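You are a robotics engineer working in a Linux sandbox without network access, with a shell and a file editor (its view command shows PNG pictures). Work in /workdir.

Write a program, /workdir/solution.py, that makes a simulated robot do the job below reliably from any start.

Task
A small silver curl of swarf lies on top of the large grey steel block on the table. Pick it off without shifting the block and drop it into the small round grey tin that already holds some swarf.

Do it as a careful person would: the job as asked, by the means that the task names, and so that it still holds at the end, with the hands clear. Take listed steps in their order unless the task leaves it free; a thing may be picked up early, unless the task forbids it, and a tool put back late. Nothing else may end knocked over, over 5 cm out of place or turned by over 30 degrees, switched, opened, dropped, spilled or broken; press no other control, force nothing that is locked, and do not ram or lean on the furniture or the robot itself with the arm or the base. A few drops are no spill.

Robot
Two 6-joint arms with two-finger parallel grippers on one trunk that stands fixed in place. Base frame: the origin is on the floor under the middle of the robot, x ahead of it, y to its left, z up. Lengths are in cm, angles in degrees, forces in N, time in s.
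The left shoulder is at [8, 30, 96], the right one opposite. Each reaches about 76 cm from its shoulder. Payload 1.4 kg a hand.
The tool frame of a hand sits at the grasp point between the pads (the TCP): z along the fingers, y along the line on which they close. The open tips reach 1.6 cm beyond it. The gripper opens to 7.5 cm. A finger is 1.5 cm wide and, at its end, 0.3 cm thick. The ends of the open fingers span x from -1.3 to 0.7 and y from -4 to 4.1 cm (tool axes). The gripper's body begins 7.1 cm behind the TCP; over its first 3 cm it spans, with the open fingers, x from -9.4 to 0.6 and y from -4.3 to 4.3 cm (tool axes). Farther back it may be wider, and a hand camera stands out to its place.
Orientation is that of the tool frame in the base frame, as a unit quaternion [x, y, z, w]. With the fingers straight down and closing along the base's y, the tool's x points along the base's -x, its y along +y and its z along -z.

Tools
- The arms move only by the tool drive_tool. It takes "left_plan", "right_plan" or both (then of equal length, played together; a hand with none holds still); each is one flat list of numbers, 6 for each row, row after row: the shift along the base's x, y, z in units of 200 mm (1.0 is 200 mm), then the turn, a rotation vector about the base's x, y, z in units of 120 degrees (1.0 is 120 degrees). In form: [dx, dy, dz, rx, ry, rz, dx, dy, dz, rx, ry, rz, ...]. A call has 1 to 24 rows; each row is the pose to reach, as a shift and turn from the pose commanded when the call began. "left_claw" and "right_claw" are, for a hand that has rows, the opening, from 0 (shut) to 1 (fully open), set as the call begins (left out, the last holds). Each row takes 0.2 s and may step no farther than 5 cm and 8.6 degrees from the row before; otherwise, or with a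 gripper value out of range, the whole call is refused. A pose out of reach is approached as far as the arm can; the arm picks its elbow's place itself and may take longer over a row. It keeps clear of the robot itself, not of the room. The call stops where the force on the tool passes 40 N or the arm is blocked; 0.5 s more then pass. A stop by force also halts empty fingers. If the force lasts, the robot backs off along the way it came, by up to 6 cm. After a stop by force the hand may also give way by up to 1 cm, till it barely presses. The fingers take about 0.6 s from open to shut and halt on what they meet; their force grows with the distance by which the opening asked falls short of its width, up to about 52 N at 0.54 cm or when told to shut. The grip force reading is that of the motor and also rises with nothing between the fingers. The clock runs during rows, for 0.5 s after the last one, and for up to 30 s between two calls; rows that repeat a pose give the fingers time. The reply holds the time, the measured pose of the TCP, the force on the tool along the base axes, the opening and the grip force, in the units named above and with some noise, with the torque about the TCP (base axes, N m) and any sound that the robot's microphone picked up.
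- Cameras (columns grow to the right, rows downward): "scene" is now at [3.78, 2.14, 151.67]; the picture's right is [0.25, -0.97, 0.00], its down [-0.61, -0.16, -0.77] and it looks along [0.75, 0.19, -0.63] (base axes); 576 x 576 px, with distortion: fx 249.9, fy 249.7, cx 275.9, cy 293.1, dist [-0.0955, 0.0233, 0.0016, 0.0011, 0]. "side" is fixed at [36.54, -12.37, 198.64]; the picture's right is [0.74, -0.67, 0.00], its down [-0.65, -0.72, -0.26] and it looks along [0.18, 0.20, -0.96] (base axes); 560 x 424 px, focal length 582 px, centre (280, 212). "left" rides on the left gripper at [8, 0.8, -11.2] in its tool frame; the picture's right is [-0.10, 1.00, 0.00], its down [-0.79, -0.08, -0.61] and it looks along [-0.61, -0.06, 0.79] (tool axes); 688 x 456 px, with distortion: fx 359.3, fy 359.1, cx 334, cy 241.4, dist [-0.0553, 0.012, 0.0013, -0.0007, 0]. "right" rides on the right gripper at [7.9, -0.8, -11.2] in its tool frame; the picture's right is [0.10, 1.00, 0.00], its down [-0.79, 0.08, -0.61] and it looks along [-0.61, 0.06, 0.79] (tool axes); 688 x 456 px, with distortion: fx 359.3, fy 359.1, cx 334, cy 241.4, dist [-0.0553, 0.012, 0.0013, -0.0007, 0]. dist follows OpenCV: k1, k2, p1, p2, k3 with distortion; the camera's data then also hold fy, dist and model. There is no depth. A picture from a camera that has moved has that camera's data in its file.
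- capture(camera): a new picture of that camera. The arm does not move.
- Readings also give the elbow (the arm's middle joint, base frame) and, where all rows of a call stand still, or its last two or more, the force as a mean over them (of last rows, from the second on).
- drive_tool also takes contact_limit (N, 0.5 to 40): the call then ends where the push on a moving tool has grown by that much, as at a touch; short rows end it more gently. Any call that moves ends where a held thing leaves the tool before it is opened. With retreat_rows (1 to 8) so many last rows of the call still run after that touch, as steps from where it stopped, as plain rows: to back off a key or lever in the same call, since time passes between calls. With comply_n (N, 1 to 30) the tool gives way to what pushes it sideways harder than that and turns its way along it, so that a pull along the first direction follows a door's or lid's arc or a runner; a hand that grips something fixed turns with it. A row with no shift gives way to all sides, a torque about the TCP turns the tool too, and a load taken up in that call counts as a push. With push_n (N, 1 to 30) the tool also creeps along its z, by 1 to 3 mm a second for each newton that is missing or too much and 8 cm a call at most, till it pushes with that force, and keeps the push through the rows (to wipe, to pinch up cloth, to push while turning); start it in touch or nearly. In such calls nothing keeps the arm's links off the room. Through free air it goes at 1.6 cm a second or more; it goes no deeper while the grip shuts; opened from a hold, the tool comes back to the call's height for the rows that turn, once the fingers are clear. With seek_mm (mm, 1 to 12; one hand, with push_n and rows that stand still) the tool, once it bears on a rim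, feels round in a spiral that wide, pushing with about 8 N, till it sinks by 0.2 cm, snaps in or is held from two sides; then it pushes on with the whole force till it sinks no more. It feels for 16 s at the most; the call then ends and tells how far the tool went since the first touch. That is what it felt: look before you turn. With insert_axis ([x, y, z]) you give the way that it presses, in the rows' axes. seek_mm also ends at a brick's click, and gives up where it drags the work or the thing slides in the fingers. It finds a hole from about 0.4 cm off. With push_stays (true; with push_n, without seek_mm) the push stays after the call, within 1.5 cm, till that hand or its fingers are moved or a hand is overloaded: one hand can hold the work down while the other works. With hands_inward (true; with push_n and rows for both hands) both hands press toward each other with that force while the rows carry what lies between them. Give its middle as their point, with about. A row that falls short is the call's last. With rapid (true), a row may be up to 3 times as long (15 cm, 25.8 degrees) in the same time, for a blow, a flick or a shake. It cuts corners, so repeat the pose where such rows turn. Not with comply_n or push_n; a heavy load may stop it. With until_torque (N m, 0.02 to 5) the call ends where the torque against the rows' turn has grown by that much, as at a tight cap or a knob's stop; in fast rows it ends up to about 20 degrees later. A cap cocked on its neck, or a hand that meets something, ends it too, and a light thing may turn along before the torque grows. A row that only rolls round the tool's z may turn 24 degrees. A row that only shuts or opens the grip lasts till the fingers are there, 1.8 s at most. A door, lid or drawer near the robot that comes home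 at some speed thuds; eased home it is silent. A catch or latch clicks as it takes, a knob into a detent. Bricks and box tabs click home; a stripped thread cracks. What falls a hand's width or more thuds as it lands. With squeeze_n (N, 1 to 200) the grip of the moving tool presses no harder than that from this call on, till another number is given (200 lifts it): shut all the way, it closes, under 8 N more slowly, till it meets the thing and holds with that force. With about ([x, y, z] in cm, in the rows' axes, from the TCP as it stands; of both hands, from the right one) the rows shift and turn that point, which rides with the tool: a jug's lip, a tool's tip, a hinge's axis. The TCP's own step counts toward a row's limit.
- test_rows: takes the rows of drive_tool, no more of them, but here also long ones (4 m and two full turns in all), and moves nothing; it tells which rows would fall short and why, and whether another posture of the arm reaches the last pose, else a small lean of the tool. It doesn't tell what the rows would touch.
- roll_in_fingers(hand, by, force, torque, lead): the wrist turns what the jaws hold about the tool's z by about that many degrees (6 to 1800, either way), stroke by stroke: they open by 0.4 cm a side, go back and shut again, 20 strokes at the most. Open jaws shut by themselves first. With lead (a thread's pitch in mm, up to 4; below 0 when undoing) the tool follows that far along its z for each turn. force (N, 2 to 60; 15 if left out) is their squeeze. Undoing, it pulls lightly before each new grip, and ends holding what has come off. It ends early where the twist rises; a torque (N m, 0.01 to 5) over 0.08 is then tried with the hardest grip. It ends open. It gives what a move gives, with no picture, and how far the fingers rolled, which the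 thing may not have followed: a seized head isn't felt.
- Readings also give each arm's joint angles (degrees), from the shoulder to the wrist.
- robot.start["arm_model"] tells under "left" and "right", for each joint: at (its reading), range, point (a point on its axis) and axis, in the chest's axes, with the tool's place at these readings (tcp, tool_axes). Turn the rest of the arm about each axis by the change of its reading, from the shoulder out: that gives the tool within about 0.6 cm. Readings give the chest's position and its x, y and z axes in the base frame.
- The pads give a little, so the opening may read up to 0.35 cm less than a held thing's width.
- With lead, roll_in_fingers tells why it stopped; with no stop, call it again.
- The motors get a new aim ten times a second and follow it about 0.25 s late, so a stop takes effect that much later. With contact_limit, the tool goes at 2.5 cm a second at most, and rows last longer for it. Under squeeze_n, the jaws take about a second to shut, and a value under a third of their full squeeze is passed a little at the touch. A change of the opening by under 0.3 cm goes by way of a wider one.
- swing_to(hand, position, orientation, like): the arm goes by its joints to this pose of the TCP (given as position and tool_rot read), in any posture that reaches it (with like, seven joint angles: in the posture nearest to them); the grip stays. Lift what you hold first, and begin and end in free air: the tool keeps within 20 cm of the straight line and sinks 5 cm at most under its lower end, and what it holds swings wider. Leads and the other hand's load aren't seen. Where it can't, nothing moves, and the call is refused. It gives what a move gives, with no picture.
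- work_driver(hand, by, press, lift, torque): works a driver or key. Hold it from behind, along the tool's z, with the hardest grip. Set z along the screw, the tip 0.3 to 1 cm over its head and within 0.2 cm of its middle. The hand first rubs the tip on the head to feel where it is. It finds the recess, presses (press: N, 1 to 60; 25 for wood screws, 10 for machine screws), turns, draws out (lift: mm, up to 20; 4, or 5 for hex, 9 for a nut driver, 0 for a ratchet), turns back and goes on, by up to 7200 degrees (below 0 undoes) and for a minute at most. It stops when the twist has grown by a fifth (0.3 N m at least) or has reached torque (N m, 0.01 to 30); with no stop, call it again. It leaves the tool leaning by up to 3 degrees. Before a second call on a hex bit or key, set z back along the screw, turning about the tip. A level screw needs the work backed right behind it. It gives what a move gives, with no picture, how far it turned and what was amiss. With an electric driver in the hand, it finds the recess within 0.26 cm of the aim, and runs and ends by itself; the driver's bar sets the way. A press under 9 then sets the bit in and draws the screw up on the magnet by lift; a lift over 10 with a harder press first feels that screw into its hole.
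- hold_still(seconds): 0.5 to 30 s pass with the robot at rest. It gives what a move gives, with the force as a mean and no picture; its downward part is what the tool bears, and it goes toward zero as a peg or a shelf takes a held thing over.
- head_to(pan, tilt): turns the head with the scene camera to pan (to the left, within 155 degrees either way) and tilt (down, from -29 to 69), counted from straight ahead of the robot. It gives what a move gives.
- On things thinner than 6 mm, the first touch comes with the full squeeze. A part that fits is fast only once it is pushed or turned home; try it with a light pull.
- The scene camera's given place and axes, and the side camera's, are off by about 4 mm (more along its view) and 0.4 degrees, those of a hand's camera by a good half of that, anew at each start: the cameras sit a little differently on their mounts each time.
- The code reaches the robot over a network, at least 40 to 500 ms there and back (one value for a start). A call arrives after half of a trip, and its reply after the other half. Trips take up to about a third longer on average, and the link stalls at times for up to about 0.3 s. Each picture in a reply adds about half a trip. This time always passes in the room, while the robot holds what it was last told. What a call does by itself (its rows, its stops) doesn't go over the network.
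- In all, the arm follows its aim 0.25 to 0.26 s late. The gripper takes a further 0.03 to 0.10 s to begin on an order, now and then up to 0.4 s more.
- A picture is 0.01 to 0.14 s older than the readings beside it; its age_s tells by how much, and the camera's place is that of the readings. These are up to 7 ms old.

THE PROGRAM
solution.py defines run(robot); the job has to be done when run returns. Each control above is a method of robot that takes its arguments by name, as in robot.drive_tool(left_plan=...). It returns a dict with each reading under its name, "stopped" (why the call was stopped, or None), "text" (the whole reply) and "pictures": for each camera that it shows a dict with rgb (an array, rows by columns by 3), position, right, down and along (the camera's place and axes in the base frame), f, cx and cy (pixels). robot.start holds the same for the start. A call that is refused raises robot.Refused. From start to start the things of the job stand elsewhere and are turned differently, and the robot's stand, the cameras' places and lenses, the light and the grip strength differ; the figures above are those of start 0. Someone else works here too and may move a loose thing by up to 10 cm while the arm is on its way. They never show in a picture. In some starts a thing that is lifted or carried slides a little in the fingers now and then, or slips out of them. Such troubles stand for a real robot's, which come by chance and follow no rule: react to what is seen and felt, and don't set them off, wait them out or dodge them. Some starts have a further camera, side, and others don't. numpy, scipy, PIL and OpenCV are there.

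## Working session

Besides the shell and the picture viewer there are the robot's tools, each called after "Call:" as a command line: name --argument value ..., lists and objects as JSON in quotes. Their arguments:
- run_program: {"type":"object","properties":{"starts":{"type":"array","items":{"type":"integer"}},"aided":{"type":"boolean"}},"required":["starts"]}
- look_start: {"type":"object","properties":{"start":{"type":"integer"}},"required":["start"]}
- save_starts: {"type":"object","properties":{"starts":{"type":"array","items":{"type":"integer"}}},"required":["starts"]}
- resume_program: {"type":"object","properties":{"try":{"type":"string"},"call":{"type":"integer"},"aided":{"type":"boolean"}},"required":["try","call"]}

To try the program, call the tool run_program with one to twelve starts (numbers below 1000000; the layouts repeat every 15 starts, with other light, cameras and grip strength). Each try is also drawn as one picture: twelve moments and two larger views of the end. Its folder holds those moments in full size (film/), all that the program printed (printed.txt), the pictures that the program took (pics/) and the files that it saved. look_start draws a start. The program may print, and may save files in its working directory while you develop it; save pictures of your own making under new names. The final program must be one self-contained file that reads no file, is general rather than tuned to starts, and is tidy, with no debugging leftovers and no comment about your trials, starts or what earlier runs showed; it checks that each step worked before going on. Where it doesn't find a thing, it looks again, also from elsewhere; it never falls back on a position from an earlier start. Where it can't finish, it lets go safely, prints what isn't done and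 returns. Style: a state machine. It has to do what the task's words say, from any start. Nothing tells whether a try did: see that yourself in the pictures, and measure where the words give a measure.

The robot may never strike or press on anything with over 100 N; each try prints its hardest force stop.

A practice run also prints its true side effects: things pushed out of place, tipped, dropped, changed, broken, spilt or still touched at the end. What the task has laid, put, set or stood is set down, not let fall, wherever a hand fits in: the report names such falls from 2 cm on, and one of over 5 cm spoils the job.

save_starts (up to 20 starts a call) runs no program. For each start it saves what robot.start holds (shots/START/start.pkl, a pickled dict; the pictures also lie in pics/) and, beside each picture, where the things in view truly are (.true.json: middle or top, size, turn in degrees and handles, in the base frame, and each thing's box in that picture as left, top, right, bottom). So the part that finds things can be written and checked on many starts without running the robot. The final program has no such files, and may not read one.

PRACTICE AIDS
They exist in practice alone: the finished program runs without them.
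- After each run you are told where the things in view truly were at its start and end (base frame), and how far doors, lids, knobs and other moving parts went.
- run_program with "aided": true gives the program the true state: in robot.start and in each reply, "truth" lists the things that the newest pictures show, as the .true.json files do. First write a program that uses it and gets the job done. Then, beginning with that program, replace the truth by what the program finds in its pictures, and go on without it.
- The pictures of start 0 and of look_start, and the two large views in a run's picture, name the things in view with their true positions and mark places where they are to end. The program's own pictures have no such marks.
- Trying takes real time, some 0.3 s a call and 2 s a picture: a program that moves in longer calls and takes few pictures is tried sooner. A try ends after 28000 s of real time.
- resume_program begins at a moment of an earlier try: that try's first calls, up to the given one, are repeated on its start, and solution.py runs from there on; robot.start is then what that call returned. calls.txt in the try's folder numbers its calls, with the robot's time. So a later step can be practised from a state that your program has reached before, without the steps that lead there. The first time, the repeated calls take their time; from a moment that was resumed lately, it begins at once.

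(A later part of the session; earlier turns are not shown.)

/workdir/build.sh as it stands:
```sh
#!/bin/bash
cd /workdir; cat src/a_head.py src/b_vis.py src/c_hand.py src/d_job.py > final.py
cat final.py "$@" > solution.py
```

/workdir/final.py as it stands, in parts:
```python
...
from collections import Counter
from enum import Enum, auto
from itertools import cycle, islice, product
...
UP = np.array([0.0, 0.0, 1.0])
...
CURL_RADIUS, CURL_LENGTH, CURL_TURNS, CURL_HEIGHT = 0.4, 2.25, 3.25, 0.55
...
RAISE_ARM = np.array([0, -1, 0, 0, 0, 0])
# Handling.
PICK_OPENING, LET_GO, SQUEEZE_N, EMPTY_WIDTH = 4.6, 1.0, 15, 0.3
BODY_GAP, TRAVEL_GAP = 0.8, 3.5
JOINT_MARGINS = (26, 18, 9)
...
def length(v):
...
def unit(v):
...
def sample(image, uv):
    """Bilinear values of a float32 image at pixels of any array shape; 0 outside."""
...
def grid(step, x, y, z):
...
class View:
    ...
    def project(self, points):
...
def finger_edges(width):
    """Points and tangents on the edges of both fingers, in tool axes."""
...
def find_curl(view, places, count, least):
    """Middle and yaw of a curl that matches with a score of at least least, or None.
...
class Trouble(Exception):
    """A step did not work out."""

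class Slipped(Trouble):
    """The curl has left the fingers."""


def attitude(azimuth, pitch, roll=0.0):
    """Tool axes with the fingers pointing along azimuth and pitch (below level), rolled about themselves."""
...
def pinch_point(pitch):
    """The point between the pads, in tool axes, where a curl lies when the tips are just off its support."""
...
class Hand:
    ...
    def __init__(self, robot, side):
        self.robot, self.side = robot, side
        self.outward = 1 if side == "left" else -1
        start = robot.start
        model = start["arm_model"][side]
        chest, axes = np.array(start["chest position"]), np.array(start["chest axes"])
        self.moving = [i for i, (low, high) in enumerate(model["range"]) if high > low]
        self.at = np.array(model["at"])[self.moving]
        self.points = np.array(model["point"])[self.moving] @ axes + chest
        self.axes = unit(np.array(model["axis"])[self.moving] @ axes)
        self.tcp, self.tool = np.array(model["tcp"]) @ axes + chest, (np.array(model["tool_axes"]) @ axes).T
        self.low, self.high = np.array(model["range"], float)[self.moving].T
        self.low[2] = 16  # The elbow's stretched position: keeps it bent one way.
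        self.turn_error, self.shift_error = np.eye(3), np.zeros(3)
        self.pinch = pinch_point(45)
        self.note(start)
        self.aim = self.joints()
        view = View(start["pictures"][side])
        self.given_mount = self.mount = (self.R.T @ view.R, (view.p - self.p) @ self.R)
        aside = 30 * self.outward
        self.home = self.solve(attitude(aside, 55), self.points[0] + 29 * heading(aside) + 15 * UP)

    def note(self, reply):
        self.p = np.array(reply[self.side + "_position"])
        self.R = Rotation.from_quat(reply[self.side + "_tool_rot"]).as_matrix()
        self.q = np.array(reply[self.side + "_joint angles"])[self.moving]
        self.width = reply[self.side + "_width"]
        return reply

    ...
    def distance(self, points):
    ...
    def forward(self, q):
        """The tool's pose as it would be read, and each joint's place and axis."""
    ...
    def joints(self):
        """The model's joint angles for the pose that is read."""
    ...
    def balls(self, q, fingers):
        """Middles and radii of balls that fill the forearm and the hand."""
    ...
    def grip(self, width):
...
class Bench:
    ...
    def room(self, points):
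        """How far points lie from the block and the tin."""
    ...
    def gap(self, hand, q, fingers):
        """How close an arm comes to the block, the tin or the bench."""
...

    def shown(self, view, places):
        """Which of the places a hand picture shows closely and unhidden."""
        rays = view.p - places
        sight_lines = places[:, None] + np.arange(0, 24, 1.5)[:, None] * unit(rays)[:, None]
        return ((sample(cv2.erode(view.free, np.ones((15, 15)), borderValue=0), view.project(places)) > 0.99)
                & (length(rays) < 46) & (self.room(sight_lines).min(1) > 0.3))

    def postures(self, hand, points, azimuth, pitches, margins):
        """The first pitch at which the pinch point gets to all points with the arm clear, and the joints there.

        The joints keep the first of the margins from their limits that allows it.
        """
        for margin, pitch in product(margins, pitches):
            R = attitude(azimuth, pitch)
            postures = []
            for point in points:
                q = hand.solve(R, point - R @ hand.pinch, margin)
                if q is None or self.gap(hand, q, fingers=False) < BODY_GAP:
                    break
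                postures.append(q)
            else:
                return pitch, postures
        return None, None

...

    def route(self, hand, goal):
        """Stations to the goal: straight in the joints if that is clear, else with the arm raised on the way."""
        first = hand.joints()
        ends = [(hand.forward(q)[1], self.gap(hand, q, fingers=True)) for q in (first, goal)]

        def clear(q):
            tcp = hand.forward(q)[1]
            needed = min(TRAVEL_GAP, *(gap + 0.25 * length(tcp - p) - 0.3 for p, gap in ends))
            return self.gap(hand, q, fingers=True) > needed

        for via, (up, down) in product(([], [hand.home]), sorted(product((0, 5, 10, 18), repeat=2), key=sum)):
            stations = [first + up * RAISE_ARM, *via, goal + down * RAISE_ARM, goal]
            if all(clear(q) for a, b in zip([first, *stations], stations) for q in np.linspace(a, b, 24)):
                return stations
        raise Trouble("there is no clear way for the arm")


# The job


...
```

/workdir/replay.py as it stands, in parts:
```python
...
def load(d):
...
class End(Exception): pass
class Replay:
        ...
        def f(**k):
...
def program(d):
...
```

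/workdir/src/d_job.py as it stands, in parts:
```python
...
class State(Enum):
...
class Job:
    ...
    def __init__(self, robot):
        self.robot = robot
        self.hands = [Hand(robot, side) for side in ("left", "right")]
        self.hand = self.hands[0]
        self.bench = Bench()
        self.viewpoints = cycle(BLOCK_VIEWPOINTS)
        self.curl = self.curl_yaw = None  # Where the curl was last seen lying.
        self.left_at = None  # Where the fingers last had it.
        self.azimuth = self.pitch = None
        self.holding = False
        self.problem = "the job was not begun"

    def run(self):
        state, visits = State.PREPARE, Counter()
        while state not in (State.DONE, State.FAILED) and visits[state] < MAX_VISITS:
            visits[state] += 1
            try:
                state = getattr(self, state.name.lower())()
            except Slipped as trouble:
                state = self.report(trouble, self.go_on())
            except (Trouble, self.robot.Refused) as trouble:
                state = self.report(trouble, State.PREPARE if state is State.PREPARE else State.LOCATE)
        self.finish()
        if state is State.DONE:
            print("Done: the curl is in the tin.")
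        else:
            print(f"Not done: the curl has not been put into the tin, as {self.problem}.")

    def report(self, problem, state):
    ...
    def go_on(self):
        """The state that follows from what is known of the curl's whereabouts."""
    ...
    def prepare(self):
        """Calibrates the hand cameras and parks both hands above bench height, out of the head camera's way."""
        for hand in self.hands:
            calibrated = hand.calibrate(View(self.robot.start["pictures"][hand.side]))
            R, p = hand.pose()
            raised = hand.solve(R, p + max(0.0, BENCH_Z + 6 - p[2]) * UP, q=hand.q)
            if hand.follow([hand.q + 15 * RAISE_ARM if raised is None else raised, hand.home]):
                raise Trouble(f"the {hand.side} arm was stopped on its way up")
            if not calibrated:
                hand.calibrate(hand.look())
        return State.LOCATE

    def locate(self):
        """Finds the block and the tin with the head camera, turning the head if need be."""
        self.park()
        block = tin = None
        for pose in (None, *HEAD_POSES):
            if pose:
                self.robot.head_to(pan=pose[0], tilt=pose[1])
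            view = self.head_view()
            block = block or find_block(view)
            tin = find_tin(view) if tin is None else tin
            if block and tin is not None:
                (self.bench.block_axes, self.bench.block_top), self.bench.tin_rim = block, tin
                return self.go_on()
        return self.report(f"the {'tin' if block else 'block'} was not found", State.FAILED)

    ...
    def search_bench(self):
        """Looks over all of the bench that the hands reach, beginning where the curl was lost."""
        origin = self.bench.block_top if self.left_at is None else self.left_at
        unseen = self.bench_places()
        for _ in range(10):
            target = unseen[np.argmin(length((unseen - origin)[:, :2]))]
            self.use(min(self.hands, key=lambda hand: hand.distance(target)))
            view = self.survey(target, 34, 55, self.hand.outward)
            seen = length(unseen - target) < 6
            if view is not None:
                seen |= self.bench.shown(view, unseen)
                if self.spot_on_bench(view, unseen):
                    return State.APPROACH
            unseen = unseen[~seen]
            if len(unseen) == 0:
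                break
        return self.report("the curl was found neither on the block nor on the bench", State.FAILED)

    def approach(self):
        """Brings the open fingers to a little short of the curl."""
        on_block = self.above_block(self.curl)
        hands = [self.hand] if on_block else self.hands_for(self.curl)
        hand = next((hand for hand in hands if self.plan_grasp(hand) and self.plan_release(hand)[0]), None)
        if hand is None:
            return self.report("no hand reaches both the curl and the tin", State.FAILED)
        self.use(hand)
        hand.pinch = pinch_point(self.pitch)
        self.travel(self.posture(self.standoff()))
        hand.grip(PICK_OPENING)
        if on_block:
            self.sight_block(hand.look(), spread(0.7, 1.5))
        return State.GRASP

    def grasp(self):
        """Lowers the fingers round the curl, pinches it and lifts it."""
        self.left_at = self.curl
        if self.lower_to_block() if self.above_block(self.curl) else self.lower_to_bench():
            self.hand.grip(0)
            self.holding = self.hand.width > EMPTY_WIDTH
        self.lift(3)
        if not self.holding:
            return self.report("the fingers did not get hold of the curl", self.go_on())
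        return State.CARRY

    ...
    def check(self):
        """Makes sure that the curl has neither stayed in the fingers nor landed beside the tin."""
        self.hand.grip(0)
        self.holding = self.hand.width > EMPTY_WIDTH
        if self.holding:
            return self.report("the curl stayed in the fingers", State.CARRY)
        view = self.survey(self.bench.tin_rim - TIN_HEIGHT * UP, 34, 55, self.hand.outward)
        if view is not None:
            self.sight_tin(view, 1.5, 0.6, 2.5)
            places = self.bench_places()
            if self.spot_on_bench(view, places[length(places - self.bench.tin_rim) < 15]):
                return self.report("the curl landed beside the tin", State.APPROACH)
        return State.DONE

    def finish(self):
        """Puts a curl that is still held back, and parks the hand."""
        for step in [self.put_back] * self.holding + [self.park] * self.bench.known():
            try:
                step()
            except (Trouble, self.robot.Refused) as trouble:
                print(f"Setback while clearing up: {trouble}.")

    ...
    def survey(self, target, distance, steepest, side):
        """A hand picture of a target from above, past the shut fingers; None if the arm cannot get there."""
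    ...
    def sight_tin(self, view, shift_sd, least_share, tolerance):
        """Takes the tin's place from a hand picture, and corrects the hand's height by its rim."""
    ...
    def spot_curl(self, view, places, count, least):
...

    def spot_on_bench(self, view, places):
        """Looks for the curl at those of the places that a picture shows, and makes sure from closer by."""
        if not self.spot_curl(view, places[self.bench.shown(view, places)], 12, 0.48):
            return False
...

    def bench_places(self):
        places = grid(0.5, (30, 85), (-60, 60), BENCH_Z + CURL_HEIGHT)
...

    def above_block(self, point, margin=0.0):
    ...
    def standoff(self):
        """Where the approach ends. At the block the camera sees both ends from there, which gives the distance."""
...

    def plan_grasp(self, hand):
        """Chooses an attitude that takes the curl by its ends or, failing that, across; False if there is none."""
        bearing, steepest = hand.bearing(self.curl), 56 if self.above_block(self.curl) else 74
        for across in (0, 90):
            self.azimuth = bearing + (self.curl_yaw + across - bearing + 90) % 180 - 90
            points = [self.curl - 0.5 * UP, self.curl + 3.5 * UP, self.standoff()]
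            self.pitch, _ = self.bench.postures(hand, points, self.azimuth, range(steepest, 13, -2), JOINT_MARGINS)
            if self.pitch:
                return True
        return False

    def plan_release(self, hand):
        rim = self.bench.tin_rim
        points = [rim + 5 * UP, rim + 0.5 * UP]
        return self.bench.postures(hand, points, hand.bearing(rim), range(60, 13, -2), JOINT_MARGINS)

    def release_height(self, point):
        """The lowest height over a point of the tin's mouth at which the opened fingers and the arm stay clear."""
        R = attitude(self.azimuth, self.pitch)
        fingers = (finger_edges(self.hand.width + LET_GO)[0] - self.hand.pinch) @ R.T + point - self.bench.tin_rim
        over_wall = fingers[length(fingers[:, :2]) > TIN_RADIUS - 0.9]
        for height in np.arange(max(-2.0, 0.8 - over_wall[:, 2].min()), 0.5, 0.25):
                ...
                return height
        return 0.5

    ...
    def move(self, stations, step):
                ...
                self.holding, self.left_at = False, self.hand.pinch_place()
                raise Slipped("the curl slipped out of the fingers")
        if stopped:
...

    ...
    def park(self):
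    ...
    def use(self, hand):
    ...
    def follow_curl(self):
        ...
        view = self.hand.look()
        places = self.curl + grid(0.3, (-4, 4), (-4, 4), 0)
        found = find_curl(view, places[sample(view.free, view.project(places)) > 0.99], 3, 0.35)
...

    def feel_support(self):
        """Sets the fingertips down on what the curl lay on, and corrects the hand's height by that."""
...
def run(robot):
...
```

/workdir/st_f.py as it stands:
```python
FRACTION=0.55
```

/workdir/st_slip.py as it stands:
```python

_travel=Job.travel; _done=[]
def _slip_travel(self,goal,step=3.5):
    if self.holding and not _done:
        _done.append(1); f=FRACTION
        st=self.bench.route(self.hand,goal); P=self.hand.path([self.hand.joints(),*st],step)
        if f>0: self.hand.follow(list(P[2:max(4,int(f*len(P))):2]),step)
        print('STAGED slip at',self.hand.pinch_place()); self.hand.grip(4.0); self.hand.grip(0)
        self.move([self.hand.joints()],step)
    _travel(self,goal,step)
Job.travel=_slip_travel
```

```bash
cd /workdir && cp -r src src_v2 && python3 - <<'E'
def sub(s,a,b):
    assert s.count(a)==1,(s.count(a),a)
    return s.replace(a,b)
def between(s,a,b,new):
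    i=s.index(a); j=s.index(b,i); return s[:i]+new+s[j:]
p='src/a_head.py'; s=open(p).read()
s=sub(s,"from enum import","from contextlib import suppress\nfrom enum import")
s=sub(s,"PICK_OPENING, LET_GO, SQUEEZE_N, EMPTY_WIDTH = 4.6, 1.0, 15, 0.3","PICK_PLAY, LET_GO_PLAY, EMPTY_WIDTH, SQUEEZE_N = 2.3, 1.0, 0.3, 15")
open(p,'w').write(s)

p='src/c_hand.py'; s=open(p).read()
s=sub(s,'''class Slipped(Trouble):
    """The curl has left the fingers."""


''','')
s=sub(s,'''        self.turn_error, self.shift_error = np.eye(3), np.zeros(3)
''','''        self.forget_error()
''')
s=sub(s,'''    def note(self, reply):''','''    def forget_error(self):
        self.turn_error, self.shift_error = np.eye(3), np.zeros(3)

    def note(self, reply):''')
s=between(s,"    def shown(self, view, places):","    def postures(self",'''    def in_sight(self, eye, places):
        """Which of the places neither the block nor the tin hides from an eye."""
        sight_lines = places[..., None, :] + np.arange(0, 24, 1.5)[:, None] * unit(eye - places)[..., None, :]
        return self.room(sight_lines).min(-1) > 0.3

    def shown(self, view, places):
        """Which of the places a hand picture shows closely and unhidden."""
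        free = cv2.erode(view.free, np.ones((15, 15)), borderValue=0)
        return ((sample(free, view.project(places)) > 0.99) & (length(view.p - places) < 46)
                & self.in_sight(view.p, places))

''')
open(p,'w').write(s)

p='src/d_job.py'; s=open(p).read()
s=sub(s,'''            except Slipped as trouble:
                state = self.report(trouble, self.go_on())
''','')
s=sub(s,"raise Slipped(","raise Trouble(")
s=sub(s,"self.azimuth = self.pitch = None","self.azimuth = self.pitch = self.opening = None")
s=sub(s,'''        self.park()
        block = tin = None
''','''        self.park()
        if not self.holding:
            self.hand.forget_error()
        block = tin = None
''')
s=between(s,"        unseen = self.bench_places()","        return self.report(\"the curl was found neither",'''        places = self.bench_places()
        looks = np.zeros(len(places))
        for side in (1, -1) * 6:
            target = places[np.argmin(length((places - origin)[:, :2]) + 12 * looks)]
            self.use(min(self.hands, key=lambda hand: hand.distance(target)))
            view = self.survey(target, 30, 55, side * self.hand.outward)
            looks += length(places - target) < 8
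            if view is not None:
                looks += self.bench.shown(view, places)
                if self.spot_on_bench(view, places, 0.4):
                    return State.APPROACH
''')
s=sub(s,'''            return self.report("no hand reaches both the curl and the tin", State.FAILED)''','''            return self.report("no hand can take the curl from where it lies to the tin", State.FAILED)''')
s=sub(s,"hand.grip(PICK_OPENING)","hand.grip(self.opening)")
s=sub(s,'''            return self.report("the fingers did not get hold of the curl", self.go_on())''','''            raise Trouble("the fingers did not get hold of the curl")''')
s=sub(s,"places[length(places - self.bench.tin_rim) < 15]):","places[length(places - self.bench.tin_rim) < 15], 0.5):")
s=between(s,"    def spot_on_bench(","    def bench_places(",'''    def spot_on_bench(self, view, places, least):
        """Looks for the curl at those of the places that a picture shows, and makes sure from closer by."""
        if not self.spot_curl(view, places[self.bench.shown(view, places)], 12, least):
            return False
        near = places[length(places - self.curl) < 4]
        for side in (1, -1):
            view = self.survey(self.curl, 24, 45, side * self.hand.outward)
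            if view is None:
                continue
            with suppress(Trouble):
                self.sight_tin(view, 1.5, 0.85, 2.5)
            if self.spot_curl(view, near[self.bench.shown(view, near)], 3, 0.48):
                return True
        return False

''')
s=between(s,"    def plan_grasp(","    def plan_release(",'''    def plan_grasp(self, hand):
        """Chooses an attitude that takes the curl by its ends or, failing that, across; False if there is none."""
        bearing, on_block = hand.bearing(self.curl), self.above_block(self.curl)
        pitches = range(56, 13, -2) if on_block else range(74, 39, -2)
        for skew, (across, width) in product((0, -15, 15), ((0, CURL_LENGTH), (90, 2 * CURL_RADIUS))):
            self.azimuth = bearing + (self.curl_yaw + across + skew - bearing + 90) % 180 - 90
            self.opening = width + PICK_PLAY
            points = [self.curl - 0.5 * UP, self.curl + 3.5 * UP, self.standoff()]
            self.pitch, _ = self.bench.postures(hand, points, self.azimuth, pitches, JOINT_MARGINS)
            if self.pitch and (on_block or self.open_to(hand)):
                return True
        return False

    def open_to(self, hand):
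        """Whether the planned grasp keeps the fingers off the block and the tin, and the curl in the camera's sight."""
        R, pinch = attitude(self.azimuth, self.pitch), pinch_point(self.pitch)
        fingers = (finger_edges(self.opening)[0] - pinch) @ R.T + self.curl
        eye = R @ (hand.mount[1] - pinch) + self.curl
        return self.bench.room(fingers).min() > 0.2 and self.bench.in_sight(eye, self.curl)

''')
s=s.replace("+ LET_GO)","+ LET_GO_PLAY)")
s=sub(s,'''        fingers = (finger_edges(self.hand.width + LET_GO_PLAY)[0] - self.hand.pinch) @ R.T + point - self.bench.tin_rim
''','''        edges, _ = finger_edges(self.hand.width + LET_GO_PLAY)
        fingers = (edges - self.hand.pinch) @ R.T + point - self.bench.tin_rim
''')
s=between(s,"        places = self.curl + grid(0.3, (-4, 4)","    def feel_support(",'''        places = self.curl + grid(0.3, (-3, 3), (-3, 3), 0)
        found = find_curl(view, places[self.bench.shown(view, places)], 3, 0.33)
        if not found or abs((found[1] - self.curl_yaw + 90) % 180 - 90) > 25:
            return False
        self.curl = found[0]
        return True

''')
open(p,'w').write(s)
E
./build.sh trace.py st_slip.py st_f.py; awk 'length>120{print FILENAME": "FNR}' final.py; python3 t_plan.py | head -3
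cat > rec.py <<'E'
import sys,re
for d in sys.argv[1:]:
    t=open(d+'/out.txt').read(); t=t[t.find('STAGED'):]; o=[]
    for l in t.split('\n'):
        l=re.sub(r'\s+',' ',l.strip())
        if m:=re.match(r'curl (\d+) (\S+) \[ ?(\S+) (\S+) .*?\] (\S+)',l): o.append('c%s:%s(%.1f,%.1f,%s)'%(m[1],m[2],float(m[3]),float(m[4]),m[5][:-2]))
        elif m:=re.match(r'== \d+ \w+ -> (\w+) (\w).*az (\S+) pitch (\S+)',l): o.append('>'+m[1]+' '+m[2]+(' az%s p%s'%(m[3],m[4]) if m[1]=='GRASP' else ''))
        elif m:=re.match(r'search \d+ (\w)\w+ (\S+)',l): o.append(m[1]+m[2])
        elif l.startswith(('STAGED','Setback','touch','aligned','!!')): o.append(l)
    print('##',d,' '.join(o))
E
```

```text
0 left grasp 24 [ 27.  15.  81.  21. 114.  11.] [231. 135. 548. 107. 549.  49.] drop 42 -1.3 cpu 0.2
1 left grasp 42 [ 23.   4.  80.  51. 107.  16.] [241. 169. 539. 143. 532.  95.] drop 46 -1.6 cpu 0.1
2 left grasp 18 [ 25.  17.  83.  10. 114.   8.] [222. 119. 550.  89. 554.  27.] drop 38 -1.0 cpu 0.2
```

Call:
run_program --starts '[45,46,50,53]'

```text
start 45: the program ran to its end; ended at 125 s after 56 calls; force stops 0; side effects: none; picture: runs/016_start45/film.png
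truly, at the start (base frame, cm): swarf tin middle [56.4, -4.9, 92.5], turned -163.0 degrees; paint brush middle [68.0, -41.0, 90.8], turned -82.0 degrees; large grey steel block middle [66.2, 15.0, 98.3], turned -90.0 degrees
truly, at the end (base frame, cm): swarf curl middle [63.1, 4.5, 90.5], turned 75.0 degrees; swarf tin middle [56.4, -4.9, 92.5], turned -163.0 degrees; paint brush middle [68.0, -41.0, 90.8], turned -82.0 degrees
truly, parts that move: front vice jaw slides from -12 (shut) to 22 (open) mm: 0.4 at the start, 0.4 to 0.4 on the way, 0.4 at the end; red plate lock lever turns from 0 (shut) to 60 (open) degrees: 0 at the start, 0 to 0 on the way, 0 at the end; brass vice spindle turns from -3960 (shut) to 2160 (open) degrees: -65 at the start, -65 to -65 on the way, -65 at the end
Setback: the curl slipped out of the fingers.
Setback: the curl was not found on the block.
Setback: no hand can take the curl from where it lies to the tin.
Not done: the curl has not been put into the tin, as no hand can take the curl from where it lies to the tin.

start 46: the program ran to its end; ended at 173 s after 112 calls; force stops 0; side effects: none; picture: runs/016_start46/film.png
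truly, at the start (base frame, cm): swarf curl middle [54.4, 14.0, 107.1], turned -90.0 degrees; swarf tin middle [50.5, -8.0, 92.5], turned 20.0 degrees; swarf curl middle [51.2, -9.9, 90.9], turned 11.0 degrees; large grey steel block middle [56.1, 20.0, 98.3], turned -90.0 degrees; swarf curl middle [51.0, -8.5, 90.9], turned 17.0 degrees; swarf curl middle [50.3, -7.3, 90.9], turned 23.0 degrees; swarf curl middle [50.1, -6.0, 90.9], turned 29.0 degrees; red T-handle vice wrench middle [66.0, -5.1, 91.2], turned -85.0 degrees; paint brush middle [73.0, -36.0, 90.8], turned -82.0 degrees
truly, at the end (base frame, cm): swarf curl middle [52.7, 2.6, 90.5], turned -96.0 degrees; swarf tin middle [50.5, -8.0, 92.5], turned 20.0 degrees; swarf curl middle [50.1, -6.0, 90.9], turned 29.0 degrees; swarf curl middle [50.3, -7.3, 90.9], turned 23.0 degrees; swarf curl middle [51.0, -8.5, 90.9], turned 17.0 degrees; swarf curl middle [51.2, -9.9, 90.9], turned 11.0 degrees; red T-handle vice wrench middle [66.0, -5.1, 91.2], turned -85.0 degrees; large grey steel block middle [56.1, 20.0, 98.3], turned -90.0 degrees
Setback: the curl slipped out of the fingers.
Setback: there is no clear way for the arm.
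Setback: there is no clear way for the arm.
Setback: there is no clear way for the arm.
Setback: there is no clear way for the arm.
Setback: there is no clear way for the arm.
Setback while clearing up: there is no clear way for the arm.
Not done: the curl has not been put into the tin, as there is no clear way for the arm.

start 50: the program ran to its end; ended at 264 s after 111 calls; force stops 0; side effects: pan curl on the floor; picture: runs/016_start50/film.png
truly, at the start (base frame, cm): swarf curl middle [47.8, 4.0, 107.1], turned -90.0 degrees; swarf tin middle [42.1, -11.5, 92.5], turned 57.0 degrees; swarf curl middle [41.5, -11.1, 90.9], turned 60.0 degrees; swarf curl middle [43.8, -12.6, 90.9], turned 48.0 degrees; swarf curl middle [42.8, -11.6, 90.9], turned 54.0 degrees; swarf curl middle [40.5, -10.1, 90.9], turned 66.0 degrees; large grey steel block middle [49.5, 10.0, 98.3], turned -90.0 degrees; red T-handle vice wrench middle [59.4, -15.1, 91.2], turned -85.0 degrees; paint brush middle [68.0, -46.0, 90.8], turned -82.0 degrees; blue shop rag middle [72.2, 46.8, 90.1], its own corners [[60.6, 57.7, 90.1], [61.2, 35.9, 90.1], [83.2, 36.4, 90.1], [82.6, 58.2, 90.1]], 100% lying open
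truly, at the end (base frame, cm): swarf curl middle [30.8, 21.3, 0.5], turned -113.0 degrees; swarf tin middle [42.1, -11.5, 92.5], turned 57.0 degrees; swarf curl middle [43.8, -12.6, 90.9], turned 48.0 degrees; swarf curl middle [42.8, -11.6, 90.9], turned 54.0 degrees; swarf curl middle [41.5, -11.1, 90.9], turned 60.0 degrees; swarf curl middle [40.5, -10.1, 90.9], turned 66.0 degrees; large grey steel block middle [49.5, 10.0, 98.3], turned -90.0 degrees; paint brush middle [68.0, -46.0, 90.8], turned -82.0 degrees; red T-handle vice wrench middle [59.4, -15.1, 91.2], turned -85.0 degrees; blue shop rag middle [72.2, 46.8, 90.1], its own corners [[60.6, 57.7, 90.1], [61.2, 35.9, 90.1], [83.2, 36.4, 90.1], [82.6, 58.2, 90.1]], 100% lying open
truly, parts that move: front vice jaw slides from -12 (shut) to 22 (open) mm: 0.4 at the start, 0.4 to 0.4 on the way, 0.4 at the end
Setback: the curl slipped out of the fingers.
Setback: the curl was not found on the block.
Setback: the curl was found neither on the block nor on the bench.
Not done: the curl has not been put into the tin, as the curl was found neither on the block nor on the bench.

start 53: the program ran to its end; ended at 212 s after 116 calls; force stops 0; side effects: none; picture: runs/016_start53/film.png
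truly, at the start (base frame, cm): swarf curl middle [49.2, 9.0, 107.1], turned -90.0 degrees; swarf tin middle [42.3, -9.3, 92.5], turned -54.0 degrees; swarf curl middle [40.7, -10.5, 90.9], turned -63.0 degrees; swarf curl middle [42.0, -9.9, 90.9], turned -57.0 degrees; swarf curl middle [42.9, -8.9, 90.9], turned -51.0 degrees; swarf curl middle [44.1, -8.3, 90.9], turned -45.0 degrees; large grey steel block middle [50.9, 15.0, 98.3], turned -90.0 degrees; red T-handle vice wrench middle [60.8, -10.1, 91.2], turned -85.0 degrees; paint brush middle [68.0, -41.0, 90.8], turned -82.0 degrees
truly, at the end (base frame, cm): swarf curl middle [45.6, -1.1, 90.5], turned -131.0 degrees; swarf tin middle [42.3, -9.3, 92.5], turned -54.0 degrees; large grey steel block middle [50.9, 15.0, 98.3], turned -90.0 degrees; swarf curl middle [40.7, -10.5, 90.9], turned -63.0 degrees; swarf curl middle [42.0, -9.9, 90.9], turned -57.0 degrees; paint brush middle [68.0, -41.0, 90.8], turned -82.0 degrees; swarf curl middle [42.9, -8.9, 90.9], turned -51.0 degrees; swarf curl middle [44.1, -8.3, 90.9], turned -45.0 degrees
Setback: the curl slipped out of the fingers.
Setback: there is no clear way for the arm.
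Setback: there is no clear way for the arm.
Setback: there is no clear way for the arm.
Setback: there is no clear way for the arm.
Setback: there is no clear way for the arm.
Not done: the curl has not been put into the tin, as there is no clear way for the arm.
```

```bash
cd /workdir; python3 rec.py runs/016_*
```

```text
## runs/016_start45 STAGED slip at [ 61.42 5.1 112.76] !! 30 heard: thud Setback: the curl slipped out of the fingers. >SEARCH_BLOCK l b0.97 c41:0.33(62.9,23.8,-48) b0.98 c45:0.32(70.8,8.6,-51) b0.98 c48:0.34(62.7,7.5,6) Setback: the curl was not found on the block. >SEARCH_BENCH l c51:0.57(63.5,4.3,-12) t1.00 c54:0.76(62.7,5.4,-9) >APPROACH l Setback: no hand can take the curl from where it lies to the tin. >FAILED l
## runs/016_start46 STAGED slip at [ 54.18 2.97 109.72] !! 32 heard: thud Setback: the curl slipped out of the fingers. >SEARCH_BENCH l c42:0.62(52.9,2.2,-12) t0.90 c46:0.46(52.9,3.4,-6) t0.78 c49:0.49(52.9,3.2,-6) >APPROACH l >GRASP l az-6 p58 c53:0.64(51.3,3.1,-9) c56:0.70(50.9,2.9,-9) touch 68 True [50.87 2.77 89.41] c69:0.73(52.2,2.8,-9) aligned False [-1.31 -0.01 -0.15] c72:0.80(52.4,3.0,-12) touch 82 True [52.74 2.72 90.44] c83:0.74(52.2,3.1,-6) aligned False [ 0.54 -0.35 -0.19] c86:0.79(52.6,3.0,-6) touch 94 True [52.48 2.86 90.49] c95:0.75(52.4,3.0,-6) aligned True [ 0.19 -0.16 -0.15] >CARRY l Setback: there is no clear way for the arm. Setback: there is no clear way for the arm. Setback: there is no clear way for the arm. Setback: there is no clear way for the arm. Setback: there is no clear way for the arm. touch 109 True [52.62 2.8 90.61] >SEARCH_BENCH l Setback while clearing up: there is no clear way for the arm.
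## runs/016_start50 STAGED slip at [ 44.75 -4.96 110.8 ] !! 29 heard: thud, thud Setback: the curl slipped out of the fingers. >SEARCH_BLOCK l b0.96 c39:0.39(50.3,11.4,-3) b0.96 c43:0.35(50.1,10.9,-3) b0.93 c46:0.41(46.3,2.1,-3) Setback: the curl was not found on the block. >SEARCH_BENCH l c52:0.37(44.7,0.3,-30) c56:0.36(45.6,4.2,-60) c60:0.42(46.2,17.5,-54) t0.00 c64:0.39(45.8,16.8,0) t0.00 c67:0.37(45.9,13.6,-6) c73:0.39(69.3,-14.4,30) c78:0.39(45.0,0.5,-72) c84:0.35(60.2,-6.8,54) c87:0.35(32.2,-20.8,33) c91:0.32(57.4,-13.6,0) c95:0.46(58.7,19.0,-90) c100:0.31(52.5,-10.2,3) c104:0.34(52.9,-20.5,-93) c109:0.36(46.3,19.4,84) Setback: the curl was found neither on the block nor on the bench. >FAILED l
## runs/016_start53 STAGED slip at [ 45.75 -0.92 108.76] !! 29 heard: thud Setback: the curl slipped out of the fingers. >SEARCH_BENCH l c40:0.52(45.5,-1.3,-39) t0.77 c44:0.74(45.9,-1.3,-42) >APPROACH r >GRASP r az-27 p52 c48:0.72(45.8,-1.4,-42) c51:0.70(46.2,-1.5,-45) touch 59 True [46.26 -1.39 90.69] c60:0.57(45.5,-1.1,-48) aligned False [ 0.74 -0.28 -0.14] c63:0.66(45.7,-1.3,-45) touch 71 True [45.72 -1.27 90.49] c72:0.68(45.3,-0.9,-42) aligned False [ 0.38 -0.35 -0.15] c75:0.70(45.4,-1.2,-45) touch 83 True [45.36 -1.3 90.46] c84:0.71(45.2,-0.9,-39) aligned False [ 0.11 -0.41 -0.15] c87:0.68(45.5,-1.1,-45) touch 95 True [45.62 -1.08 90.37] c96:0.68(45.4,-1.1,-39) aligned True [ 0.19 -0.06 -0.12] >CARRY r Setback: there is no clear way for the arm. Setback: there is no clear way for the arm. Setback: there is no clear way for the arm. Setback: there is no clear way for the arm. Setback: there is no clear way for the arm. touch 111 True [45.48 -0.9 90.55] >SEARCH_BENCH r
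```

```bash
cd /workdir && cat > t_route.py <<'E'
from replay import *
np.set_printoptions(precision=1,suppress=True,linewidth=200)
for d in sys.argv[1:]:
    log=load(d); G=program(d); rb=Replay(log); J=G['Job'](rb); f=G['Bench'].route; St=G['State']
    def g(B,H,goal):
        try: return f(B,H,goal)
        except G['Trouble']:
            q=H.joints(); print(d,H.side,q,goal,'goal gap %.1f'%B.gap(H,goal,True),file=sys.stderr)
            for up in (0,3,6,10,14,18,25):
                m,r=H.balls(q+up*G['RAISE_ARM'],True); gp=np.minimum(B.room(m),m[:,2]-90)-r; print(up,H.forward(q+up*G['RAISE_ARM'])[1],'%.1f'%gp.min(),gp.argmin(),m[gp.argmin()],file=sys.stderr)
            raise End()
    G['Bench'].route=g
    try:
        with contextlib.redirect_stdout(io.StringIO()): J.run()
    except End: pass
E
python3 t_route.py runs/016_start46 runs/016_start53
```

```text
runs/016_start46 left [ 33.   43.4  54.6  53.1 103.7  23.4] [39.6 42.9 47.7 43.3 90.  -0. ] goal gap 4.6
0 [51.9  2.9 94.8] 2.3 2 [ 54.7   7.2 106.1]
3 [51.9  2.9 97.5] 2.6 2 [ 54.2   7.5 108.8]
6 [ 51.8   3.  100.2] 3.5 5 [ 50.4   8.1 109. ]
10 [ 51.5   3.2 103.7] 3.8 16 [ 50.9   6.1 106.6]
14 [ 50.9   3.6 107.2] 4.7 16 [ 50.2   6.5 110. ]
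18 [ 50.1   4.1 110.7] 5.9 14 [ 51.1   6.1 109.6]
25 [ 48.3   5.3 116.6] 10.0 14 [ 49.3   7.2 115.5]
runs/016_start53 right [ 44.3  40.3  60.1  65.8 125.2  66.7] [29.9 13.6 83.7 52.7 90.  -0. ] goal gap 4.7
0 [44.8 -0.9 94.5] 1.0 15 [43.1 -2.8 97.6]
3 [44.8 -0.9 96.9] 1.3 13 [44.3 -3.1 95.9]
6 [44.7 -0.9 99.4] 2.9 13 [44.3 -3.1 98.2]
10 [ 44.5  -1.2 102.6] 4.2 16 [ 44.6   0.9 106. ]
14 [ 44.1  -1.6 105.7] 5.5 16 [ 44.    0.3 109.2]
18 [ 43.5  -2.1 108.8] 6.9 14 [ 45.1  -0.3 108.7]
25 [ 42.1  -3.5 114.2] 11.1 14 [ 43.7  -1.7 114.2]
```

```bash
cd /workdir && python3 - <<'E'
def between(s,a,b,new):
    i=s.index(a); j=s.index(b,i); return s[:i]+new+s[j:]
p='src/c_hand.py'; s=open(p).read()
s=between(s,"    def route(self, hand, goal):",'        raise Trouble("there is no clear way','''    def route(self, hand, goal):
        """Stations to the goal: straight in the joints if that is clear, else with the arm raised on the way.

        From either end, the gap round the arm has to widen to TRAVEL_GAP: quickly if there is such a way.
        """
        first = hand.joints()
        ends = [(hand.forward(q)[1], self.gap(hand, q, fingers=True)) for q in (first, goal)]

        def clear(q, widening):
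            tcp = hand.forward(q)[1]
            needed = min(TRAVEL_GAP, *(gap + widening * length(tcp - p) - 0.3 for p, gap in ends))
            return self.gap(hand, q, fingers=True) > needed

        rises = sorted(product((0, 5, 10, 18), repeat=2), key=sum)
        for widening, via, (up, down) in product((0.25, 0.08, 0), ([], [hand.home]), rises):
            stations = [first + up * RAISE_ARM, *via, goal + down * RAISE_ARM, goal]
            if all(clear(q, widening) for a, b in zip([first, *stations], stations) for q in np.linspace(a, b, 24)):
                return stations
''')
open(p,'w').write(s)
E
cat > st_f.py <<'E'
_r0=run
def run(robot):
    global FRACTION
    FRACTION=[0,0.3,0.5,0.65,0.8][int(robot.start['pictures']['scene']['rgb'].sum())%5]
    _r0(robot)
E
./build.sh trace.py st_slip.py st_f.py; awk 'length>120{print FILENAME": "FNR}' final.py
```

```text
(no output)
```

Call:
run_program --starts '[46,53,47,51,57,59]'

```text
start 46: the program ran to its end; ended at 104 s after 45 calls; force stops 0; side effects: none; picture: runs/017_start46/film.png
truly, at the start (base frame, cm): swarf curl middle [54.4, 14.0, 107.1], turned -90.0 degrees; swarf tin middle [50.5, -8.0, 92.5], turned 20.0 degrees; swarf curl middle [51.2, -9.9, 90.9], turned 11.0 degrees; large grey steel block middle [56.1, 20.0, 98.3], turned -90.0 degrees; swarf curl middle [51.0, -8.5, 90.9], turned 17.0 degrees; swarf curl middle [50.3, -7.3, 90.9], turned 23.0 degrees; swarf curl middle [50.1, -6.0, 90.9], turned 29.0 degrees; red T-handle vice wrench middle [66.0, -5.1, 91.2], turned -85.0 degrees; paint brush middle [73.0, -36.0, 90.8], turned -82.0 degrees
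truly, at the end (base frame, cm): swarf curl middle [52.3, -1.5, 90.5], turned -120.0 degrees; swarf tin middle [50.5, -8.0, 92.5], turned 20.0 degrees; large grey steel block middle [56.1, 20.0, 98.3], turned -90.0 degrees; swarf curl middle [51.2, -9.9, 90.9], turned 11.0 degrees; swarf curl middle [51.0, -8.5, 90.9], turned 17.0 degrees
Setback: the curl slipped out of the fingers.
Setback: no hand can take the curl from where it lies to the tin.
Not done: the curl has not been put into the tin, as no hand can take the curl from where it lies to the tin.

start 53: the program ran to its end; ended at 392 s after 163 calls; force stops 0; side effects: none; picture: runs/017_start53/film.png
truly, at the start (base frame, cm): swarf curl middle [49.2, 9.0, 107.1], turned -90.0 degrees; swarf tin middle [42.3, -9.3, 92.5], turned -54.0 degrees; swarf curl middle [40.7, -10.5, 90.9], turned -63.0 degrees; swarf curl middle [42.0, -9.9, 90.9], turned -57.0 degrees; swarf curl middle [42.9, -8.9, 90.9], turned -51.0 degrees; swarf curl middle [44.1, -8.3, 90.9], turned -45.0 degrees; large grey steel block middle [50.9, 15.0, 98.3], turned -90.0 degrees; red T-handle vice wrench middle [60.8, -10.1, 91.2], turned -85.0 degrees; paint brush middle [68.0, -41.0, 90.8], turned -82.0 degrees
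truly, at the end (base frame, cm): swarf curl middle [35.8, 12.0, 90.5], turned -103.0 degrees; swarf tin middle [42.3, -9.3, 92.5], turned -54.0 degrees; large grey steel block middle [50.9, 15.0, 98.3], turned -90.0 degrees; swarf curl middle [40.7, -10.5, 90.9], turned -63.0 degrees; swarf curl middle [42.0, -9.9, 90.9], turned -57.0 degrees; paint brush middle [68.0, -41.0, 90.8], turned -82.0 degrees; swarf curl middle [42.9, -8.9, 90.9], turned -51.0 degrees; swarf curl middle [44.1, -8.3, 90.9], turned -45.0 degrees
truly, parts that move: red plate lock lever turns from 0 (shut) to 60 (open) degrees: 0 at the start, 0 to 0 on the way, 0 at the end; front vice jaw slides from -12 (shut) to 22 (open) mm: 0.4 at the start, 0.4 to 0.4 on the way, 0.4 at the end
Setback: the curl slipped out of the fingers.
Setback: the fingers did not get hold of the curl.
Setback: the curl was found neither on the block nor on the bench.
Not done: the curl has not been put into the tin, as the curl was found neither on the block nor on the bench.

start 47: the program ran to its end; ended at 177 s after 98 calls; force stops 0; side effects: none; picture: runs/017_start47/film.png
truly, at the start (base frame, cm): swarf tin middle [49.5, -15.5, 92.5], turned 178.0 degrees; paint brush middle [68.0, -41.0, 90.8], turned -82.0 degrees; large grey steel block middle [69.2, 15.0, 98.3], turned -90.0 degrees
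truly, at the end (base frame, cm): swarf curl middle [52.2, -14.7, 90.9], turned 106.0 degrees; swarf tin middle [49.5, -15.5, 92.5], turned 178.0 degrees; paint brush middle [68.0, -41.0, 90.8], turned -82.0 degrees
truly, parts that move: front vice jaw slides from -12 (shut) to 22 (open) mm: 0.4 at the start, 0.4 to 0.4 on the way, 0.4 at the end; red plate lock lever turns from 0 (shut) to 60 (open) degrees: 0 at the start, 0 to 0 on the way, 0 at the end; brass vice spindle turns from -3960 (shut) to 2160 (open) degrees: -65 at the start, -65 to -65 on the way, -65 at the end; back vice jaw slides from -12 (shut) to 22 (open) mm: 0.4 at the start, 0.4 to 0.4 on the way, 0.4 at the end
Setback: the curl slipped out of the fingers.
Done: the curl is in the tin.

start 51: the program ran to its end; ended at 151 s after 71 calls; force stops 0; side effects: none; picture: runs/017_start51/film.png
truly, at the start (base frame, cm): swarf curl middle [63.3, 16.1, 107.1], turned -90.0 degrees; swarf tin middle [46.3, 9.5, 92.5], turned 111.0 degrees; swarf curl middle [44.3, 9.0, 90.9], turned 120.0 degrees; swarf curl middle [45.6, 9.2, 90.9], turned 114.0 degrees; swarf curl middle [46.8, 10.0, 90.9], turned 108.0 degrees; swarf curl middle [48.2, 10.2, 90.9], turned 102.0 degrees; large grey steel block middle [65.0, 22.1, 98.3], turned -90.0 degrees
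truly, at the end (base frame, cm): swarf curl middle [46.3, 9.7, 92.0], turned -106.0 degrees; swarf tin middle [46.3, 9.5, 92.5], turned 111.0 degrees; swarf curl middle [44.3, 9.0, 90.9], turned 120.0 degrees; swarf curl middle [46.8, 10.0, 90.9], turned 108.0 degrees; swarf curl middle [45.6, 9.2, 90.9], turned 114.0 degrees; swarf curl middle [48.2, 10.2, 90.9], turned 102.0 degrees; large grey steel block middle [65.0, 22.1, 98.3], turned -90.0 degrees
truly, parts that move: front vice jaw slides from -12 (shut) to 22 (open) mm: 0.4 at the start, 0.4 to 0.4 on the way, 0.4 at the end
Setback: the curl slipped out of the fingers.
Done: the curl is in the tin.

start 57: the program ran to its end; ended at 155 s after 76 calls; force stops 0; side effects: none; picture: runs/017_start57/film.png
truly, at the start (base frame, cm): swarf curl middle [51.1, 14.0, 107.1], turned -90.0 degrees; swarf tin middle [43.4, -8.7, 92.5], turned -13.0 degrees; large grey steel block middle [52.8, 20.0, 98.3], turned -90.0 degrees; paint brush middle [68.0, -36.0, 90.8], turned -82.0 degrees; red T-handle vice wrench middle [62.7, -5.1, 91.2], turned -85.0 degrees
truly, at the end (base frame, cm): swarf curl middle [43.8, -8.9, 92.0], turned -129.0 degrees; swarf tin middle [43.4, -8.7, 92.5], turned -13.0 degrees; large grey steel block middle [52.8, 20.0, 98.3], turned -90.0 degrees; swarf curl middle [42.9, -10.6, 90.9], turned -22.0 degrees; swarf curl middle [43.5, -9.6, 90.9], turned -18.0 degrees; paint brush middle [68.0, -36.0, 90.8], turned -82.0 degrees; swarf curl middle [43.6, -8.0, 90.9], turned -10.0 degrees; swarf curl middle [44.2, -6.8, 90.9], turned -4.0 degrees
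Setback: the curl slipped out of the fingers.
Done: the curl is in the tin.

start 59: the program ran to its end; ended at 115 s after 46 calls; force stops 0; side effects: none; picture: runs/017_start59/film.png
truly, at the start (base frame, cm): swarf curl middle [52.0, 9.0, 107.1], turned -90.0 degrees; swarf tin middle [43.5, -18.6, 92.5], turned 159.0 degrees; swarf curl middle [42.5, -20.4, 90.9], turned 168.0 degrees; swarf curl middle [43.3, -19.3, 90.9], turned 162.0 degrees; swarf curl middle [43.5, -17.9, 90.9], turned 156.0 degrees; swarf curl middle [44.2, -16.7, 90.9], turned 150.0 degrees; large grey steel block middle [53.7, 15.0, 98.3], turned -90.0 degrees; red T-handle vice wrench middle [63.6, -10.1, 91.2], turned -85.0 degrees; paint brush middle [68.0, -41.0, 90.8], turned -82.0 degrees
truly, at the end (base frame, cm): swarf curl middle [57.4, 0.6, 90.5], turned -73.0 degrees; swarf tin middle [43.5, -18.6, 92.5], turned 159.0 degrees; swarf curl middle [42.5, -20.4, 90.9], turned 168.0 degrees; swarf curl middle [43.3, -19.3, 90.9], turned 162.0 degrees; swarf curl middle [43.5, -17.9, 90.9], turned 156.0 degrees; swarf curl middle [44.2, -16.7, 90.9], turned 150.0 degrees; large grey steel block middle [53.7, 15.0, 98.3], turned -90.0 degrees; paint brush middle [68.0, -41.0, 90.8], turned -82.0 degrees; blue shop rag middle [72.2, 51.8, 90.1], its own corners [[60.6, 62.7, 90.1], [61.2, 40.9, 90.1], [83.2, 41.4, 90.1], [82.6, 63.2, 90.1]], 100% lying open
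Setback: the curl slipped out of the fingers.
Setback: no hand can take the curl from where it lies to the tin.
Not done: the curl has not been put into the tin, as no hand can take the curl from where it lies to the tin.
```

```bash
cd /workdir; python3 rec.py runs/017_*
```

```text
## runs/017_start46 STAGED slip at [ 53.48 -1.6 108.07] !! 29 heard: thud Setback: the curl slipped out of the fingers. >SEARCH_BENCH l c40:0.62(52.0,-1.6,-27) t0.80 c43:0.71(52.2,-1.7,-30) >APPROACH r Setback: no hand can take the curl from where it lies to the tin. >FAILED r
## runs/017_start47 STAGED slip at [ 55.46 -11.51 103.94] !! 30 heard: thud Setback: the curl slipped out of the fingers. >SEARCH_BENCH l c41:0.26(51.1,-4.3,33) c44:0.37(73.9,-11.3,6) c47:0.52(42.1,-6.7,51) t0.83 c50:0.71(42.2,-6.8,48) >APPROACH r >GRASP r az48 p72 c54:0.47(41.5,-6.2,54) c57:0.51(41.3,-6.3,54) touch 63 True [41.27 -6.14 90.96] c64:0.53(41.1,-6.6,54) aligned False [ 0.15 0.47 -0.12] c67:0.52(41.4,-6.7,57) touch 76 True [41.47 -6.71 90.45] c77:0.51(41.2,-6.8,54) aligned True [ 0.24 0.05 -0.09] >CARRY r t0.94 >RELEASE r t0.85 >CHECK r t0.88 c96:0.34(57.2,-15.1,15) >DONE r
## runs/017_start51 STAGED slip at [ 64.2 16.21 110.08] Setback: the curl slipped out of the fingers. >SEARCH_BLOCK l b0.93 c37:0.64(64.3,16.4,3) >APPROACH l b1.00 >GRASP l az3 p34 b0.93 aligned False [ 0.07 -0.43 3.28] b0.99 aligned False [-0.04 -0.19 1.05] b0.99 aligned True [0.11 0.05 0.04] >CARRY l t0.87 >RELEASE l t0.87 >CHECK l t0.87 c69:0.40(62.0,12.4,3) >DONE l
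## runs/017_start53 STAGED slip at [ 44. -4.85 106.59] !! 29 heard: thud Setback: the curl slipped out of the fingers. >SEARCH_BENCH l c40:0.42(54.5,-5.8,-93) t0.26 c43:0.37(55.7,-5.7,-93) t0.77 c47:0.33(54.2,-4.9,-81) c50:0.35(53.3,-5.9,-81) c55:0.45(35.1,12.2,-12) t0.90 c58:0.47(35.7,12.3,-9) t0.58 c62:0.49(35.7,12.4,-12) >APPROACH l >GRASP l az-12 p74 c66:0.36(36.1,13.1,-12) c69:0.33(36.0,12.7,-9) Setback: the fingers did not get hold of the curl. >SEARCH_BENCH l c78:0.58(35.3,12.4,-9) t0.92 c81:0.46(35.6,12.2,-9) t0.51 c85:0.46(35.7,12.2,-12) c88:0.38(35.7,12.6,-9) c92:0.41(68.9,-8.8,27) c99:0.40(36.3,10.8,-6) c105:0.38(59.8,0.5,66) c109:0.44(60.0,42.0,-15) t0.00 c113:0.32(63.9,40.3,-90) t0.00 c117:0.25(61.4,40.5,45) c121:0.49(66.0,37.0,-90) t0.00 c125:0.26(69.8,40.4,-96) t0.00 c128:0.21(65.7,41.6,18) c133:0.32(61.0,-10.1,24) c137:0.43(47.9,6.5,-6) t0.98 c140:0.33(48.3,10.3,0) t0.98 c143:0.30(48.0,6.3,63) c148:0.34(53.2,23.7,81) c152:0.43(68.8,-9.5,30) t0.00 c155:0.31(69.3,-9.0,33) t0.00 c158:0.31(69.3,-9.1,27) c161:0.41(65.1,5.1,-90) Setback: the curl was found neither on the block nor on the bench. >FAILED l
## runs/017_start57 STAGED slip at [ 49.86 11.76 113.08] Setback: the curl slipped out of the fingers. >SEARCH_BLOCK l b0.96 c39:0.40(50.2,12.4,0) b0.96 c42:0.55(50.3,12.0,-3) >APPROACH l b0.96 >GRASP l az-3 p44 b0.94 aligned False [0.05 0.11 3.09] b0.90 aligned False [-0.03 -0.01 1.35] b0.90 aligned True [0.03 0. 0.01] >CARRY l t0.91 >RELEASE l t0.83 >CHECK l t0.94 c74:0.32(55.1,0.1,-72) >DONE l
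## runs/017_start59 STAGED slip at [ 45.6 -15.03 102.73] Setback: the curl slipped out of the fingers. >SEARCH_BENCH l c41:0.75(57.0,0.7,15) t0.00 c44:0.73(56.8,0.6,15) >APPROACH r Setback: no hand can take the curl from where it lies to the tin. >FAILED r
```

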